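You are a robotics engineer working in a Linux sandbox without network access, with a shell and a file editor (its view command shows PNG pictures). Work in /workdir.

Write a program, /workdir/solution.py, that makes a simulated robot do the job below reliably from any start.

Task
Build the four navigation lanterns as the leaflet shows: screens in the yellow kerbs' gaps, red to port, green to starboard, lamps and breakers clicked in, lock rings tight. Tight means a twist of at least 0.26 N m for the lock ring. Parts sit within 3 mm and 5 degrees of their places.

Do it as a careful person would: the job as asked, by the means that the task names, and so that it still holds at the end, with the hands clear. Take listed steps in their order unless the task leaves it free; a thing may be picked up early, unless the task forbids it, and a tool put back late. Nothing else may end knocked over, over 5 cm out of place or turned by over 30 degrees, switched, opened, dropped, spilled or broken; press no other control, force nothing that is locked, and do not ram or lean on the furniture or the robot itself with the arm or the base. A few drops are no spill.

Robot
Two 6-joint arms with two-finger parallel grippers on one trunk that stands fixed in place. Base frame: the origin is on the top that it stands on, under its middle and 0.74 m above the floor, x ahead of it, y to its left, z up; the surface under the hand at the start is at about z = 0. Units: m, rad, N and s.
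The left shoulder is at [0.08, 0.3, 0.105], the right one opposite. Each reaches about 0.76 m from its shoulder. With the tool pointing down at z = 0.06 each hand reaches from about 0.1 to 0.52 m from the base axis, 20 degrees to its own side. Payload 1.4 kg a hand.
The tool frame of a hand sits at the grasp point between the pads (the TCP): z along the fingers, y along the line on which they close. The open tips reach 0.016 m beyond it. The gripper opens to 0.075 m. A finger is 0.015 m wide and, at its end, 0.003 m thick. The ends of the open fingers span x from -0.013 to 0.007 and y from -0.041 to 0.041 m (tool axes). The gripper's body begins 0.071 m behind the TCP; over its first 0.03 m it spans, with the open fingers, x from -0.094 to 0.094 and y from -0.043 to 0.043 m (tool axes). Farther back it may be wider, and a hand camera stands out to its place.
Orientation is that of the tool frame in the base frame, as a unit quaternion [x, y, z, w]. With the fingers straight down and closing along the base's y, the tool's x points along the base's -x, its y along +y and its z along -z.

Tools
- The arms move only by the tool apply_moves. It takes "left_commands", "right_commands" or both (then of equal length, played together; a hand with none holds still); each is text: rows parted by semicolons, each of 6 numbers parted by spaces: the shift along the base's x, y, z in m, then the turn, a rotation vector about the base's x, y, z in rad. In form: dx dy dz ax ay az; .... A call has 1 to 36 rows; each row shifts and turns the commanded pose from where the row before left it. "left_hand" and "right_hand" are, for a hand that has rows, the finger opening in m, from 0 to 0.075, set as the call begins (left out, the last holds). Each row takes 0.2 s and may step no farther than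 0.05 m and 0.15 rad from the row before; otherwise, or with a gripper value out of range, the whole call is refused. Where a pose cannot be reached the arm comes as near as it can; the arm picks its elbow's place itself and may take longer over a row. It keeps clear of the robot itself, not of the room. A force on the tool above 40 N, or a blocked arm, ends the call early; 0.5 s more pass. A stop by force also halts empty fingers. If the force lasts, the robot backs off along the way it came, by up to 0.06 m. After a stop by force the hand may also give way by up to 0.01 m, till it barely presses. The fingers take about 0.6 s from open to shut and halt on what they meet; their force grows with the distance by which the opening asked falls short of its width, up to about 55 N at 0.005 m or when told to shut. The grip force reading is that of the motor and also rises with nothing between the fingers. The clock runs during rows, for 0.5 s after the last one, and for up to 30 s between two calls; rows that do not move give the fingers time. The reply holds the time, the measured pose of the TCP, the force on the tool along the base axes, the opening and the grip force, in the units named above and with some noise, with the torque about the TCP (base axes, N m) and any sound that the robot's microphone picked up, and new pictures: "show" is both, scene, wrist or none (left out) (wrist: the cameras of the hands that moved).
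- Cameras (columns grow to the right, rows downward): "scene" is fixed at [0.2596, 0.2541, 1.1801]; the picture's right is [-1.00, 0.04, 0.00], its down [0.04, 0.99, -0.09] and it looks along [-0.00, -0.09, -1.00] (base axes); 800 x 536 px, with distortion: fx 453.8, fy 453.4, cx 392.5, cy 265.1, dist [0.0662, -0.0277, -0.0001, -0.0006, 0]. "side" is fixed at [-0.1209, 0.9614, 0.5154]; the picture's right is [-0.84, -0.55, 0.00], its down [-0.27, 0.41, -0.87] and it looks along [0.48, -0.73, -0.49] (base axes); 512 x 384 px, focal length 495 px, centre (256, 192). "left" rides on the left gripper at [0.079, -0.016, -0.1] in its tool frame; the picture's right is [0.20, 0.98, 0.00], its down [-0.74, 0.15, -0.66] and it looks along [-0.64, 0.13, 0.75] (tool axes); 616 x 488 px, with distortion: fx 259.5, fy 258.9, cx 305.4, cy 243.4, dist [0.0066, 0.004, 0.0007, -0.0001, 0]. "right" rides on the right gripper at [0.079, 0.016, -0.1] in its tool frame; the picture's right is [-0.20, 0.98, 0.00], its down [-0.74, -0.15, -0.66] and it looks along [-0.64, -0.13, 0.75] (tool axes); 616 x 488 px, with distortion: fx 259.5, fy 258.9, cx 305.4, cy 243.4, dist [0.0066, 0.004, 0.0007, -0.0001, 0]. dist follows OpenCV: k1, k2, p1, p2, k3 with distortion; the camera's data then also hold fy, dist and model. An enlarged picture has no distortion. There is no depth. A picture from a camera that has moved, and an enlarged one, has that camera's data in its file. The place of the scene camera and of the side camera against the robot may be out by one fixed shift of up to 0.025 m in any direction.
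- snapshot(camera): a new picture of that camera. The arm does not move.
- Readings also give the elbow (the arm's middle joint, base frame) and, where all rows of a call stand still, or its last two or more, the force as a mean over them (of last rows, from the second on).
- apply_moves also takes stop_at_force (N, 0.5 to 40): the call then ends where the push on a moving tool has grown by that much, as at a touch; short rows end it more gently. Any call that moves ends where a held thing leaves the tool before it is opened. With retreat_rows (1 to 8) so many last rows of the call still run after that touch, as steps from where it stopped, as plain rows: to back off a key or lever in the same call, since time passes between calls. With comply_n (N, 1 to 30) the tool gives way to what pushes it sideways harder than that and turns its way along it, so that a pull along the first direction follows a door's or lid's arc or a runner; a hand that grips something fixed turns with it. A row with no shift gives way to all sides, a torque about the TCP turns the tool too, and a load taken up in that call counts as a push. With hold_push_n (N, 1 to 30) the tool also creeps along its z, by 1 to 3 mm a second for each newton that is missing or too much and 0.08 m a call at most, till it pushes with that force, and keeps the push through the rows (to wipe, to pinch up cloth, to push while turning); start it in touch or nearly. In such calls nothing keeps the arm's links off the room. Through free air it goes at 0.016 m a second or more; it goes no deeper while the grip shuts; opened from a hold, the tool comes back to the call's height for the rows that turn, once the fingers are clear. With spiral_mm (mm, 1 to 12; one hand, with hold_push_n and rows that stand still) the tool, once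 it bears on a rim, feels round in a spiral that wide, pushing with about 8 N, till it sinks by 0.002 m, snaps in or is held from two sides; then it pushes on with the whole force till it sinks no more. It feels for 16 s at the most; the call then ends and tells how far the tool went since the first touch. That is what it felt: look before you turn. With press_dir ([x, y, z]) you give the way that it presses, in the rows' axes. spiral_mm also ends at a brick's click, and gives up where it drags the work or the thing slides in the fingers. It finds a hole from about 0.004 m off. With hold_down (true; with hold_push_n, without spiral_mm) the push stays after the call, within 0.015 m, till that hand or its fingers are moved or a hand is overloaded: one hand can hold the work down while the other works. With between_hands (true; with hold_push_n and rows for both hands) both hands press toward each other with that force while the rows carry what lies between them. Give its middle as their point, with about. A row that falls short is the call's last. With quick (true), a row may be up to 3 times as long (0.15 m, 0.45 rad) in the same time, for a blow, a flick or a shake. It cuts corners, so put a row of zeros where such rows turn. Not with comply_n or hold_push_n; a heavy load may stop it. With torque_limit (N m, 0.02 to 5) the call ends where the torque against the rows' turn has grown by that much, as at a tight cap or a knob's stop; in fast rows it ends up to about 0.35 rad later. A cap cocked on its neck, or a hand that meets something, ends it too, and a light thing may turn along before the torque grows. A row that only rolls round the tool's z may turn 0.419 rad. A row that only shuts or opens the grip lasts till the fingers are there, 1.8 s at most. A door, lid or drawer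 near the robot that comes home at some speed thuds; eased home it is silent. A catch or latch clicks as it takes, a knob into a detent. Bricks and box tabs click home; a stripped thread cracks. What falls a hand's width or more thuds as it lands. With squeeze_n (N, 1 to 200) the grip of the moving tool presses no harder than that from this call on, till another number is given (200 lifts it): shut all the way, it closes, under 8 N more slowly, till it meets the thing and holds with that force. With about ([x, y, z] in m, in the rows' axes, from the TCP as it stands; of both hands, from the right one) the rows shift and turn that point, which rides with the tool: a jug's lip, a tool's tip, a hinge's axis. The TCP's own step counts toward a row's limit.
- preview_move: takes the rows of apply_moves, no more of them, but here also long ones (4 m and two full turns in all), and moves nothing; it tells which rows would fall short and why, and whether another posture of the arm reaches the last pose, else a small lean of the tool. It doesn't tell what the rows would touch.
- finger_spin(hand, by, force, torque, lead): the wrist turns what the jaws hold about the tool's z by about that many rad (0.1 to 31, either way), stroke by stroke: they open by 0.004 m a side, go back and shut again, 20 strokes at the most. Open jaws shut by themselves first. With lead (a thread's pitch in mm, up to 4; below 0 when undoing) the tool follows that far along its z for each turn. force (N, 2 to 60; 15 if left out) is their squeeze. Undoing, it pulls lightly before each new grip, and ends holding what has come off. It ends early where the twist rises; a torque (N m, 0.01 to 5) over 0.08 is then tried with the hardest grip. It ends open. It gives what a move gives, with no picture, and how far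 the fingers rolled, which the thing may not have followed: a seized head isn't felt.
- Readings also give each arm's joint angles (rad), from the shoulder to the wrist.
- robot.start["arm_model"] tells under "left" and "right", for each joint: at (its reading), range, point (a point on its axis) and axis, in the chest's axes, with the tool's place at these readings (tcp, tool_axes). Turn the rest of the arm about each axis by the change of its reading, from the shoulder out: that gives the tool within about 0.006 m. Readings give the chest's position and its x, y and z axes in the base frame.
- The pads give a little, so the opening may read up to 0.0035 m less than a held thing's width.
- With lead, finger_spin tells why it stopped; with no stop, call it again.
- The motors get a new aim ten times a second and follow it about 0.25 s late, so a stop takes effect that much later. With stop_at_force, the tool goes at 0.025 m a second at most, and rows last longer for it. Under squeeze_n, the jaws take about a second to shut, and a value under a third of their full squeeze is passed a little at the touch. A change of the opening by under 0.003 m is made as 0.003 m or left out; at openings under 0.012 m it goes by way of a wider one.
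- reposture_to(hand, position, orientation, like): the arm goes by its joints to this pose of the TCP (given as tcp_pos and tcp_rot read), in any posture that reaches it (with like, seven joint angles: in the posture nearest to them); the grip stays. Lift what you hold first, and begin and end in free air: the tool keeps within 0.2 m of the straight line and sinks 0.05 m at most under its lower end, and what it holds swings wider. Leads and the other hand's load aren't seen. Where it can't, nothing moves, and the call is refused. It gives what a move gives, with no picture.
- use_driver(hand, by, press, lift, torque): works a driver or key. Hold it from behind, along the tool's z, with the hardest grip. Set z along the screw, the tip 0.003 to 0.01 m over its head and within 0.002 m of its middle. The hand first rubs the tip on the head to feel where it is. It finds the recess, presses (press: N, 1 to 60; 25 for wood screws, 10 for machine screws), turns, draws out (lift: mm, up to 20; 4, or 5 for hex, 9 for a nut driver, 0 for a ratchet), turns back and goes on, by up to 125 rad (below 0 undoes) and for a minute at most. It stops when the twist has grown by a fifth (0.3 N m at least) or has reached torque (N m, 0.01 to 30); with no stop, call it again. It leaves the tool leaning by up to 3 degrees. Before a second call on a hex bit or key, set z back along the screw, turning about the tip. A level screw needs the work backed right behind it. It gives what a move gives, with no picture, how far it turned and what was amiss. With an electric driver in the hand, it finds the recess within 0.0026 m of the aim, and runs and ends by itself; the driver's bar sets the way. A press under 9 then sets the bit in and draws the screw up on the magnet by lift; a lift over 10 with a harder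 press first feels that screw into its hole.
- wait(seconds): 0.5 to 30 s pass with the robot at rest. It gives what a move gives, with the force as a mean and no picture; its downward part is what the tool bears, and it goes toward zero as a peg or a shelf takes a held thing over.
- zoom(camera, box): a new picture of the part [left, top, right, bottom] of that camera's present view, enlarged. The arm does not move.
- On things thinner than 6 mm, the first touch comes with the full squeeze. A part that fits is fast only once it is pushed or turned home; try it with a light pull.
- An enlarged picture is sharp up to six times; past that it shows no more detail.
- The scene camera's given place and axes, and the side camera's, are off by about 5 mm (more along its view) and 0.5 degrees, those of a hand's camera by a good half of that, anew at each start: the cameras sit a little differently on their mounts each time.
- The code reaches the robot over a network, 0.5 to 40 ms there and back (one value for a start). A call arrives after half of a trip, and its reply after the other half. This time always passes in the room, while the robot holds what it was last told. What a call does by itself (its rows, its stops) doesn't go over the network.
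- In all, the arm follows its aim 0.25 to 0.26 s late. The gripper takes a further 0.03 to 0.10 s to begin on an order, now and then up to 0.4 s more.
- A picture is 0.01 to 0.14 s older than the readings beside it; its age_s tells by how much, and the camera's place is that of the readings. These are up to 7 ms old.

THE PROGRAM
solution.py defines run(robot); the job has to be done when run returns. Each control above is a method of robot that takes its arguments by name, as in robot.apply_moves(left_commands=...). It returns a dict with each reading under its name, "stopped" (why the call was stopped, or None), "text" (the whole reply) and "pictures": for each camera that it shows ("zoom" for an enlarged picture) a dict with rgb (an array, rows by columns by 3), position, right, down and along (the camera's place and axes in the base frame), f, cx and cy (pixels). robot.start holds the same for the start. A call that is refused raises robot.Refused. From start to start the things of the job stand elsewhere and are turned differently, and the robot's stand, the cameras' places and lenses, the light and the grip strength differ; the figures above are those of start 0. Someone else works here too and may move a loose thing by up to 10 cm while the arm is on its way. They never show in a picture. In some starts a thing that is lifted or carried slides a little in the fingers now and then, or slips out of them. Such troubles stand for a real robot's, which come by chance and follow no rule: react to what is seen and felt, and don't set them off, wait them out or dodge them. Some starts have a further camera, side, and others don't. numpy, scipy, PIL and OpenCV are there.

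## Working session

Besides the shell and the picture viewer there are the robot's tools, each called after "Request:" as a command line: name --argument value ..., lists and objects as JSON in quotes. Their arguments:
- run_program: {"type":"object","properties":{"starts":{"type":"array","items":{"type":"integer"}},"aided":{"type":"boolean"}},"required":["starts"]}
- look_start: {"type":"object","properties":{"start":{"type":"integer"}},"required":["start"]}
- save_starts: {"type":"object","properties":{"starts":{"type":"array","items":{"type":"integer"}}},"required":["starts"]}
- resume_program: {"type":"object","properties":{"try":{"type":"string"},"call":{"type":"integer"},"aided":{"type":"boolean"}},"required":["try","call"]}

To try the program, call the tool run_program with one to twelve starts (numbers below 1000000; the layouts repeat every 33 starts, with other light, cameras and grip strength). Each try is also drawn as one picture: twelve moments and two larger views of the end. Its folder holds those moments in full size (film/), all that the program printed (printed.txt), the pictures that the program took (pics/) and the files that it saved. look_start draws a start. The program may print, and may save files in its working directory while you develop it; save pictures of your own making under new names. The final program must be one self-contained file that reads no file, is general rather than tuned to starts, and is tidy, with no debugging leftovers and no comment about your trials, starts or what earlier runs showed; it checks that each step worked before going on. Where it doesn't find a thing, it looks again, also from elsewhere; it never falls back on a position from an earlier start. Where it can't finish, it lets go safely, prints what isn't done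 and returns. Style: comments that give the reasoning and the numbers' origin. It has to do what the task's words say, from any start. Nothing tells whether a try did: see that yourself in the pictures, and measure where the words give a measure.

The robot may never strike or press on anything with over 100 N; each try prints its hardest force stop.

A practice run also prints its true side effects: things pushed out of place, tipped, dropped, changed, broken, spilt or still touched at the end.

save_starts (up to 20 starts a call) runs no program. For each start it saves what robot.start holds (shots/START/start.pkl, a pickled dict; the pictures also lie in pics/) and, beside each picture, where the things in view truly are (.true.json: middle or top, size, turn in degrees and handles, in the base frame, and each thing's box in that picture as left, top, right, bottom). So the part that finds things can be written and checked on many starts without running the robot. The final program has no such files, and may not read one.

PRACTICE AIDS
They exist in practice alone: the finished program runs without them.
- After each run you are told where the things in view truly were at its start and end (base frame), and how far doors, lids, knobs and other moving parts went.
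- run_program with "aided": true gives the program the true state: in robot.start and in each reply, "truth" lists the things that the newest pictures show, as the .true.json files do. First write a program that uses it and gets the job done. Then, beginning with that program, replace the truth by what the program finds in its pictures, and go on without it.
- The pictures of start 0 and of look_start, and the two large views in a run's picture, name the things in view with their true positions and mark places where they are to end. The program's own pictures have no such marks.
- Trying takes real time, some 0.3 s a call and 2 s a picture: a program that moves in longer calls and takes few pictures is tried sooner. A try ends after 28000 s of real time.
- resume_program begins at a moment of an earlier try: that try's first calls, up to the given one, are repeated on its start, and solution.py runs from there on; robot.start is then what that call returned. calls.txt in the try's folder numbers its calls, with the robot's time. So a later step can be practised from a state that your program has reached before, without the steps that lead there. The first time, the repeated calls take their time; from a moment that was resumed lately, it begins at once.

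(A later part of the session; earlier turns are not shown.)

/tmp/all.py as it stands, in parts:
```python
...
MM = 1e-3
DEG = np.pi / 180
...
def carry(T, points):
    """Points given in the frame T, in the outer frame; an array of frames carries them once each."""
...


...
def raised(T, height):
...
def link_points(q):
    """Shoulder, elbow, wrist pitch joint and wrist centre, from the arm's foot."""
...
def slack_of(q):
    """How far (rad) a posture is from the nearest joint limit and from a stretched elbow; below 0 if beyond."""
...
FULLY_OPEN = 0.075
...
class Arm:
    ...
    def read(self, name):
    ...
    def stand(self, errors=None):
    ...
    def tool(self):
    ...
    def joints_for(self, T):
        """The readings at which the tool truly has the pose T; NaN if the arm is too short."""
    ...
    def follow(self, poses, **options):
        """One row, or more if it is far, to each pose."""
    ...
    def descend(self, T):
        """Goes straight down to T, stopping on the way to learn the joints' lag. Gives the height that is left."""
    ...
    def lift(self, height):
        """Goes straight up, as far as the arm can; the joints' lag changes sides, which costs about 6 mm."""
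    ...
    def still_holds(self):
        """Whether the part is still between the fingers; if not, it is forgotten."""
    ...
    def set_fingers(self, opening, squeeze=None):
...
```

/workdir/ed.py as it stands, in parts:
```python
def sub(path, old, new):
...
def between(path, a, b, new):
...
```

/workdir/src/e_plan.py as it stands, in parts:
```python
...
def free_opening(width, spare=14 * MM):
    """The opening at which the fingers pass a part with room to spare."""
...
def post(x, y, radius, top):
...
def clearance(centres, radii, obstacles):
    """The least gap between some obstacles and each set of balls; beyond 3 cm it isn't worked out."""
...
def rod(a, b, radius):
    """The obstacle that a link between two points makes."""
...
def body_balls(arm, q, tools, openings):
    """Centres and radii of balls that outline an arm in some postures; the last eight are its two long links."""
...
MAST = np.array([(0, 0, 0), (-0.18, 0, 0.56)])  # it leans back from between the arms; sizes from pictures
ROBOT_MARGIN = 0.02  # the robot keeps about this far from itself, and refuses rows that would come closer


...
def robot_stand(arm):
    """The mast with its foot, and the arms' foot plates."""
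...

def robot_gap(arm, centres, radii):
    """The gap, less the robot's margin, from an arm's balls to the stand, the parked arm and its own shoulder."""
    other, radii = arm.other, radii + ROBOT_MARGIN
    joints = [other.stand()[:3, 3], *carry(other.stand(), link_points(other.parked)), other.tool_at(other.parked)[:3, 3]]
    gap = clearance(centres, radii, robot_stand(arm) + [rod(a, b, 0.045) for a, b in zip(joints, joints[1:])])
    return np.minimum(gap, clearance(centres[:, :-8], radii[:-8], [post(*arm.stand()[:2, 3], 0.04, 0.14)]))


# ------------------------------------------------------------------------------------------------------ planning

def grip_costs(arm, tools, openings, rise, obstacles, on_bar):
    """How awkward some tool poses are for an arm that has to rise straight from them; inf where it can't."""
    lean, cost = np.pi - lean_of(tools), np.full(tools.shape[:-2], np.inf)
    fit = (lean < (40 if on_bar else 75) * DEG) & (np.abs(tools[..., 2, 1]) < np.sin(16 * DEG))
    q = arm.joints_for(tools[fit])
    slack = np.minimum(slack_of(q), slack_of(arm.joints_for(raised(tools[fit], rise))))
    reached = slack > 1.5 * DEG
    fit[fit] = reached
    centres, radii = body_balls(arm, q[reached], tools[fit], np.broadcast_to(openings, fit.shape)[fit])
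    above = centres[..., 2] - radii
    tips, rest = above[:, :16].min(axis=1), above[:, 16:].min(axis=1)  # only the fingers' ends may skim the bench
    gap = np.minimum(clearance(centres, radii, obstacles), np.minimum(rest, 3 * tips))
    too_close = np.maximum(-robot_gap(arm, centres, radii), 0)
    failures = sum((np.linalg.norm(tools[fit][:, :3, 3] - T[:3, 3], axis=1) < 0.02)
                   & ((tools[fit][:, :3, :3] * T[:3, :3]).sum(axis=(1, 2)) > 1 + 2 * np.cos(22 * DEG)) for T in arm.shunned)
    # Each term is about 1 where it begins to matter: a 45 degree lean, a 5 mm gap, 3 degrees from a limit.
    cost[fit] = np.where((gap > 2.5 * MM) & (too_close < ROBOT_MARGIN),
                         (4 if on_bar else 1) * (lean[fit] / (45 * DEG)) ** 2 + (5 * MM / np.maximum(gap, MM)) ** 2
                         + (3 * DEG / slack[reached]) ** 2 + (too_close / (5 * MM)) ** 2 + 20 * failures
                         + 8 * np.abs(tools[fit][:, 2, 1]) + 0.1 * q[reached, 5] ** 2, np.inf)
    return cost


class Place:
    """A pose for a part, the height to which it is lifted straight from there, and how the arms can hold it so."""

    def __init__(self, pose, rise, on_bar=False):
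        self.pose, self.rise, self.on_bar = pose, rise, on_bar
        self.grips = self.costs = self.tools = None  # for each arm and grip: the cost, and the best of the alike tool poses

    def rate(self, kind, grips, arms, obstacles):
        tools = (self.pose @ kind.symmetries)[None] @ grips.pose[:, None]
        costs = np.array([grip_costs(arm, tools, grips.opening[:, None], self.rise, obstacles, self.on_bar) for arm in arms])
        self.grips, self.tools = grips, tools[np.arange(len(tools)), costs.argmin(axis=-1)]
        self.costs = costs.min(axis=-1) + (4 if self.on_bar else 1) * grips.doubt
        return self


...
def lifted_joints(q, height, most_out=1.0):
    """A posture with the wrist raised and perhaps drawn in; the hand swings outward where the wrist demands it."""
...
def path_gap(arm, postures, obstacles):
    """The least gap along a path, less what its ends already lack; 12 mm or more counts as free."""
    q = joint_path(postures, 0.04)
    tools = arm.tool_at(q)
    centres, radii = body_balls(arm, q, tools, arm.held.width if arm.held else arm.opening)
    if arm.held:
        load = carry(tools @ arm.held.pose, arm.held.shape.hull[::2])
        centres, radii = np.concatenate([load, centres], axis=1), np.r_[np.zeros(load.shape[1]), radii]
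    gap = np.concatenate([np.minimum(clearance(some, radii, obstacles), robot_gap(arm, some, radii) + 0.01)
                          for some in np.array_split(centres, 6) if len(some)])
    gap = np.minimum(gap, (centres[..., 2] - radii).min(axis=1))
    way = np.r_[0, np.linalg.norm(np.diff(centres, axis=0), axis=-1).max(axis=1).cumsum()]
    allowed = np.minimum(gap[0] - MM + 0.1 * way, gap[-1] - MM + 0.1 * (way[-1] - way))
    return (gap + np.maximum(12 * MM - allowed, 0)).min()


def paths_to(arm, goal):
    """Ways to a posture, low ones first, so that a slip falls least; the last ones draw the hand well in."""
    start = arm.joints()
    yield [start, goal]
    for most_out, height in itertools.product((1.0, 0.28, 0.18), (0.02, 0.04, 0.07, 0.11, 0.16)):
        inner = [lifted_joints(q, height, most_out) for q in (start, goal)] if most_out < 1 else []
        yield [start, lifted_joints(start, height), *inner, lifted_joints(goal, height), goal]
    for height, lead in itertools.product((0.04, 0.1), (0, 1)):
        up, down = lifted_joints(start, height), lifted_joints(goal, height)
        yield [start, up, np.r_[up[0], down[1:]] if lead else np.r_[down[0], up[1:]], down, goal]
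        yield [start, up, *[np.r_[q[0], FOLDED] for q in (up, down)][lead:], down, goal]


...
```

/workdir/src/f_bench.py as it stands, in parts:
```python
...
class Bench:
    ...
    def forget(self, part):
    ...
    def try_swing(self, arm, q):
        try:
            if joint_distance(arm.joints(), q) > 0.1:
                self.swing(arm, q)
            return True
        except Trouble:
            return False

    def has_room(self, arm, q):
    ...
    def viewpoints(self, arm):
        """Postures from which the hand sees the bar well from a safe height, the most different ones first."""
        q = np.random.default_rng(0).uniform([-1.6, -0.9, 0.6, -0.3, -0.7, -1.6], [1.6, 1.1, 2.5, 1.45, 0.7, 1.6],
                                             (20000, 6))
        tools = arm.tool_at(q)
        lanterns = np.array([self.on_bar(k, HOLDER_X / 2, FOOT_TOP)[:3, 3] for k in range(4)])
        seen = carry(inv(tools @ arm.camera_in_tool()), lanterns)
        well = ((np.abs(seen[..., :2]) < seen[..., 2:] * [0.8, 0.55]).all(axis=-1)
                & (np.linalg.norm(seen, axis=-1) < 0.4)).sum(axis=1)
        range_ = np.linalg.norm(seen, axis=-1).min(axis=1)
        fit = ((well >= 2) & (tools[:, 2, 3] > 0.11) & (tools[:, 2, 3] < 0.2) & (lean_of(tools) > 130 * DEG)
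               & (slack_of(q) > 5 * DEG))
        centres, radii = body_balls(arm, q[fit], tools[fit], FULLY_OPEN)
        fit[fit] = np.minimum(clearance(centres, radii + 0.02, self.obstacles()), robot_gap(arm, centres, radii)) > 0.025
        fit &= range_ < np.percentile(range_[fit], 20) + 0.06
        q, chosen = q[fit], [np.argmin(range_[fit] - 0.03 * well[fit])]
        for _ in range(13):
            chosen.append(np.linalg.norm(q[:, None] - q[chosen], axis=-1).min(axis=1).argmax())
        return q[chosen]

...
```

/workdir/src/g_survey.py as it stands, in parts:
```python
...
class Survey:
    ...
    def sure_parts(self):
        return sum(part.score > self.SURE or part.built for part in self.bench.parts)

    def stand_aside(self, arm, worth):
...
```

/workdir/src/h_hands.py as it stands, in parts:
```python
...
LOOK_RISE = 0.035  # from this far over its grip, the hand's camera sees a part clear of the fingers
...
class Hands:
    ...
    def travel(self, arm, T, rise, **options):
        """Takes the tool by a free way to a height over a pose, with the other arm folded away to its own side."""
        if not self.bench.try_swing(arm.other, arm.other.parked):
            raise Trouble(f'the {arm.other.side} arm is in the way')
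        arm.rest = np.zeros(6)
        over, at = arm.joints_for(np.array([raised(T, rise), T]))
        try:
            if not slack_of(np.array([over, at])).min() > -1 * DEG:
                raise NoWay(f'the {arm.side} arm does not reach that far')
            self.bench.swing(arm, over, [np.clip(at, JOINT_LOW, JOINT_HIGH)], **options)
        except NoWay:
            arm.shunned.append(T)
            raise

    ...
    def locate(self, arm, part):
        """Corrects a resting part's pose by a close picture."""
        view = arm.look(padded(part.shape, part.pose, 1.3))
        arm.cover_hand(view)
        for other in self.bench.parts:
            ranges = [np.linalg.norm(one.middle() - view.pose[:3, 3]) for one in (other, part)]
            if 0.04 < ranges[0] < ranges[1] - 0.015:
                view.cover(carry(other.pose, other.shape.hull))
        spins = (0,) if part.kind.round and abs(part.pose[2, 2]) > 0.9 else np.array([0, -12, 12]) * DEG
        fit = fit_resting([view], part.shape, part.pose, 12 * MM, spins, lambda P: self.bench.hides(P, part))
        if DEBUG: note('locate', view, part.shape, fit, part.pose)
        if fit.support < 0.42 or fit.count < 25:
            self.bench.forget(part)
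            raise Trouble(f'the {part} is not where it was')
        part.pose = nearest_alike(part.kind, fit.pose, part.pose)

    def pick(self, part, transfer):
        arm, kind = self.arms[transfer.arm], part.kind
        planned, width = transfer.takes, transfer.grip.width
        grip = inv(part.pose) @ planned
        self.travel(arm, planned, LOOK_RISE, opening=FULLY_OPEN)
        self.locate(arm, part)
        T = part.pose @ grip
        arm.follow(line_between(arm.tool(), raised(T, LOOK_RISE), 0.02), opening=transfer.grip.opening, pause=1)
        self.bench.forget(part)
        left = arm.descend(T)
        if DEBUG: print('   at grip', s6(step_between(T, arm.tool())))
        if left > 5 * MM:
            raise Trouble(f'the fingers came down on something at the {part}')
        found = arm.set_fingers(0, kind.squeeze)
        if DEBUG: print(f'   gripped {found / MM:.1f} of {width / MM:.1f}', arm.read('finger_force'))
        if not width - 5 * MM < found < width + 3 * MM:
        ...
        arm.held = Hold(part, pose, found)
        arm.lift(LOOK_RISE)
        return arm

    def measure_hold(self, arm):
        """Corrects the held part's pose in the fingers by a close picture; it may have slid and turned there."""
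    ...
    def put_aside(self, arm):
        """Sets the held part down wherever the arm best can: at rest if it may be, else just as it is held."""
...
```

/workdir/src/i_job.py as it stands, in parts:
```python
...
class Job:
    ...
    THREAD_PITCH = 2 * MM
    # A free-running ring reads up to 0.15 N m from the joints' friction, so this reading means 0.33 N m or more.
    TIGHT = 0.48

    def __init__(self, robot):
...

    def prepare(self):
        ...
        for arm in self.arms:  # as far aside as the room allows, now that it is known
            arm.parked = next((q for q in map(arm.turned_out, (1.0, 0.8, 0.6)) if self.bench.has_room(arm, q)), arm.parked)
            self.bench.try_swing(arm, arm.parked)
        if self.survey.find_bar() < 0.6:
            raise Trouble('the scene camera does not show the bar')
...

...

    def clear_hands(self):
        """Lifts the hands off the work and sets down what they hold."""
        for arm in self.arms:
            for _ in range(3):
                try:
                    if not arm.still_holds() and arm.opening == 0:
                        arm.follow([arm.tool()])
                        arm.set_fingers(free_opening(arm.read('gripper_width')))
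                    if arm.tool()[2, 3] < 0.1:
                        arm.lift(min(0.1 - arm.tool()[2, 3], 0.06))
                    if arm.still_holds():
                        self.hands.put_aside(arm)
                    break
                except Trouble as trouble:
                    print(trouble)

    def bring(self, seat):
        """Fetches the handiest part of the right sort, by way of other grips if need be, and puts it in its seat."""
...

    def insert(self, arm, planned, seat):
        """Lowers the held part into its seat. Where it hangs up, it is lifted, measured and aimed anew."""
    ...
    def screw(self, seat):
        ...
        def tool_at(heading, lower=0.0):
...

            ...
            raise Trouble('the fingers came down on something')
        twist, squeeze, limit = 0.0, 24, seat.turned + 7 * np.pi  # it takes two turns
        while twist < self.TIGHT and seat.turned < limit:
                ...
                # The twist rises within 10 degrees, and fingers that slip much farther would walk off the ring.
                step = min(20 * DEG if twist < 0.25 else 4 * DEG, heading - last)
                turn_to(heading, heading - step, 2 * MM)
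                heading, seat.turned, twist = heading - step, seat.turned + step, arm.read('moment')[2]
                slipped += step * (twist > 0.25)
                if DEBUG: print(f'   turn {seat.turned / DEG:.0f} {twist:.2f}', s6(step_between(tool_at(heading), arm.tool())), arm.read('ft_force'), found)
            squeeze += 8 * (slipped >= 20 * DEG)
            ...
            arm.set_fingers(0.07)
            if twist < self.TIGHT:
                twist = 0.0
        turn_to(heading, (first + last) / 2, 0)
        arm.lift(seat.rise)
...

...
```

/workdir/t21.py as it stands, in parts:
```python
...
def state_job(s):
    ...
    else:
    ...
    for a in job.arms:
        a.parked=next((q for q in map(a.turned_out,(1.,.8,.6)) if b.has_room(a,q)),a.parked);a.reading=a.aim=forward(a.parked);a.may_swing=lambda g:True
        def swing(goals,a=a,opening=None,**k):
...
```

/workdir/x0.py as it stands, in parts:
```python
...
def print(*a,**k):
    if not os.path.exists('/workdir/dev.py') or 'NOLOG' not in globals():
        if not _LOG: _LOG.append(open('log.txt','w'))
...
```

```bash
cd /workdir && cat > tmp/e1.py <<'EOF'
import sys; sys.path.insert(0,'/workdir')
from ed import *
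sub('i_job.py',"""            arm.parked = next((q for q in map(arm.turned_out, (1.0, 0.8, 0.6)) if self.bench.has_room(arm, q)), arm.parked)
            self.bench.try_swing(arm, arm.parked)
""","""            any(self.bench.has_room(arm, q) and self.bench.try_swing(arm, q) for q in map(arm.turned_out, (1.0, 0.8, 0.6)))
""")
sub('t21.py',"a.parked=next((q for q in map(a.turned_out,(1.,.8,.6)) if b.has_room(a,q)),a.parked);","")
# self-collision
sub('e_plan.py',"ROBOT_MARGIN = 0.02  # the robot keeps about this far from itself, and refuses rows that would come closer\n","")
between('e_plan.py','def robot_gap(','# ------------------------------------------------------------------------------------------------------ planning','''def robot_gap(arm, centres, radii):
    """The gap, up to 6 cm, from an arm's balls to the stand, the parked arm and its own shoulder.

    The robot keeps clear of itself by its own model, and refuses rows at which this gap is under 5 to 25 mm.
    """
    other, radii = arm.other, radii + 0.03
    joints = [other.stand()[:3, 3], *carry(other.stand(), link_points(other.parked)), other.tool_at(other.parked)[:3, 3]]
    gap = clearance(centres, radii, robot_stand(arm) + [rod(a, b, 0.055) for a, b in zip(joints, joints[1:])])
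    return 0.03 + np.minimum(gap, clearance(centres[:, :-8], radii[:-8], [post(*arm.stand()[:2, 3], 0.04, 0.14)]))


''')
between('e_plan.py',"    q = arm.joints_for(tools[fit])\n","class Place:",'''    q, q_over = arm.joints_for(tools[fit]), arm.joints_for(raised(tools[fit], rise))
    slack = np.minimum(slack_of(q), slack_of(q_over))
    reached = slack > 1.5 * DEG
    fit[fit] = reached
    tools, openings = tools[fit], np.broadcast_to(openings, fit.shape)[fit]
    centres, radii = body_balls(arm, q[reached], tools, openings)
    above = centres[..., 2] - radii
    tips, rest = above[:, :16].min(axis=1), above[:, 16:].min(axis=1)  # only the fingers' ends may skim the bench
    gap = np.minimum(clearance(centres, radii, obstacles), np.minimum(rest, 3 * tips))
    own_gap = np.minimum(robot_gap(arm, centres, radii),
                         robot_gap(arm, *body_balls(arm, q_over[reached], raised(tools, rise), FULLY_OPEN)))
    failures = sum((np.linalg.norm(tools[:, :3, 3] - T[:3, 3], axis=1) < 0.02)
                   & ((tools[:, :3, :3] * T[:3, :3]).sum(axis=(1, 2)) > 1 + 2 * np.cos(22 * DEG)) for T in arm.shunned)
    # Each term is about 1 where it begins to matter: a 45 degree lean, a 5 mm gap, 3 degrees from a limit.
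    cost[fit] = np.where((gap > 2.5 * MM) & (own_gap > 0),
                         (4 if on_bar else 1) * (lean[fit] / (45 * DEG)) ** 2 + (5 * MM / np.maximum(gap, MM)) ** 2
                         + (3 * DEG / slack[reached]) ** 2 + np.maximum(4 - own_gap / 0.01, 0) ** 2 + 20 * failures
                         + 8 * np.abs(tools[:, 2, 1]) + 0.1 * q[reached, 5] ** 2, np.inf)
    return cost


''')
sub('e_plan.py',"robot_gap(arm, some, radii) + 0.01)","robot_gap(arm, some, radii) - 0.01)")
sub('f_bench.py',"robot_gap(arm, centres, radii)) > 0.025","robot_gap(arm, centres, radii) - 0.02) > 0.025")
sub('e_plan.py',"""        inner = [lifted_joints(q, height, most_out) for q in (start, goal)] if most_out < 1 else []
        yield [start, lifted_joints(start, height), *inner, lifted_joints(goal, height), goal]
""","""        (up, down), inner = ([lifted_joints(q, height, out) for q in (start, goal)] for out in (1.0, most_out))
        if most_out < 1:
            yield [start, up, *inner, down, goal]
        yield [start, *inner, goal]
""")
# pick: shun what failed
sub('h_hands.py',"""        self.bench.forget(part)
        left = arm.descend(T)
""","""        self.bench.forget(part)
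        arm.shunned.append(T)  # till the grip has worked
        left = arm.descend(T)
""")
sub('h_hands.py',"""        arm.lift(LOOK_RISE)
        return arm
""","""        arm.lift(LOOK_RISE)
        arm.shunned.pop()
        return arm
""")
sub('h_hands.py',"""        except NoWay:
            arm.shunned""","""        except Trouble:
            arm.shunned""")
# held parts count as found
sub('g_survey.py',"""        return sum(part.score > self.SURE or part.built for part in self.bench.parts)
""","""        return (sum(part.score > self.SURE or part.built for part in self.bench.parts)
                + sum(arm.held is not None for arm in self.arms))
""")
between('i_job.py',"    def clear_hands(self):","    def bring(self","""    def clear_hands(self):
        \"\"\"Lifts the hands off the work and sets down what they hold.\"\"\"
        for arm, first in itertools.product(self.arms, (True, False, False, False)):
            try:
                if not arm.still_holds() and arm.opening == 0:
                    arm.follow([arm.tool()])
                    arm.set_fingers(free_opening(arm.read('gripper_width')))
                if first and arm.tool()[2, 3] < 0.1:
                    arm.lift(min(0.1 - arm.tool()[2, 3], 0.06))
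                if arm.still_holds():
                    self.hands.put_aside(arm)
            except Trouble as trouble:
                print(trouble)

""")
# ring
sub('i_job.py',"""    # A free-running ring reads up to 0.15 N m from the joints' friction, so this reading means 0.33 N m or more.
    TIGHT = 0.48
""","""    # A free-running ring reads up to 0.18 N m from the joints' friction, so this reading means 0.37 N m or more.
    TIGHT = 0.55
""")
sub('i_job.py',"twist, squeeze, limit = 0.0, 24,","twist, stiff, squeeze, limit = 0.0, 0.0, 24,")
sub('i_job.py',"step = min(20 * DEG if twist < 0.25 else 4 * DEG, heading - last)","step = min(20 * DEG if stiff < 0.25 else 4 * DEG, heading - last)")
sub('i_job.py',"                slipped += step * (twist > 0.25)\n","                slipped, stiff = slipped + step * (twist > 0.25), max(twist, stiff - 0.03)\n")
sub('i_job.py',"""            if twist < self.TIGHT:
                twist = 0.0
""","")
EOF
python tmp/e1.py && python build.py x0.py && (timeout 550 python t21.py 0 1 2 3 4 5 > tmp/a.txt 2>&1 & timeout 550 python t21.py 6 7 8 9 10 11 > tmp/b.txt 2>&1; wait; cat tmp/a.txt tmp/b.txt)
```

```text
0 32s [0.4, -0.4] la:LLL5 la:LLL6 la:LLL8 sc:L1 sc:L2 sc:L1 sc:LR5 le:L2 le:R3 le:R3 le:R2 ri:L/l120/1 ri:L/l120/3 ri:L/l120/3 br:R6 br:R3
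1 29s [0.4, -0.4] la:LRR6 la:RLR6 la:LRR7 sc:R1 sc:R1 sc:R2 sc:R1 le:R3 le:R1 le:R2 le:R1 ri:L/l120/4 ri:L/r120/7 ri:LR/r120/4 br:R3 br:R2
2 29s [0.4, -0.4] la:LRL8 la:LRL9 la:LLL9 sc:L1 sc:LL4 sc:L2 sc:L3 le:L2 le:L1 le:L3 le:R4 ri:L/l120/1 ri:L/l120/1 ri:LL/l120/8 br:L3 br:L2
3 51s [0.4, -0.4] la:LRL6 la:rLR12 la:lLR14 sc:R1 sc:R1 sc:LR3 sc:R6 le:R3 le:R2 le:R2 le:R1 ri:L/l120/2 ri:R/r120/2 ri:L/r120/7 br:R3 br:R2
4 50s [0.4, -0.4] la:LL4 la:RR5 la:rLR9 sc:L2 sc:L4 sc:LR3 sc:LR3 le:R2 le:R2 le:R3 le:R1 ri:L/l120/2 ri:R/r120/2 ri:R/r120/4 br:R3 br:R2
5 39s [0.4, -0.4] la:RR4 la:LR6 la:Linf@[390.0 -98.0   9.0] 0 sc:L4 sc:R3 sc:R1 sc:LR4 le:R2 le:R1 le:R2 le:R2 ri:R/r120/1 ri:R/r120/3 ri:R/r120/7 br:R3 br:R2
6 35s [0.4, -0.4] la:LL5 la:LLR7 la:LLR8 sc:L1 sc:L3 sc:L8 sc:R3 le:R3 le:R4 le:R3 le:R1 ri:L/l120/2 ri:R/r120/3 ri:L/r120/7 br:R3 br:R3
7 57s [0.4, -0.4] la:RLR5 la:RRR6 la:rRR7 sc:R2 sc:LR2 sc:R2 sc:R7 le:R6 le:R2 le:R2 le:R1 ri:R/r120/4 ri:LR/r120/3 ri:LR/r120/4 br:R3 br:R2
8 25s [0.4, -0.4] la:LLL5 la:LLL6 la:lLL11 sc:L1 sc:LL5 sc:L2 sc:L2 le:R6 le:L1 le:R2 le:R1 ri:L/l120/1 ri:L/l120/5 ri:L/l120/5 br:R16 br:R3
9 27s [0.4, -0.4] la:LL5 la:LLL6 la:lLL8 sc:L1 sc:L1 sc:L3 sc:L1 le:L5 le:L3 le:R4 le:R7 ri:L/l120/2 ri:L/l120/2 ri:L/l120/3 br:L8 br:L3
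10 35s [0.4, -0.4] la:LR5 la:RR5 la:RLR6 sc:L3 sc:RR2 sc:LR3 sc:R2 le:R2 le:R1 le:R3 le:R3 ri:R/r120/1 ri:R/r120/4 ri:LR/r120/6 br:R3 br:R2
11 24s [0.4, -0.4] la:LLL5 la:LLL5 la:LLL8 sc:L1 sc:LL3 sc:L2 sc:L3 le:L2 le:L2 le:L2 le:L1 ri:L/l120/1 ri:L/l120/2 ri:L/l120/3 br:L4 br:L2
```

```bash
cd /workdir && cp solution.py tmp/sol_016.py && grep -c "" solution.py
```

```text
2260
```

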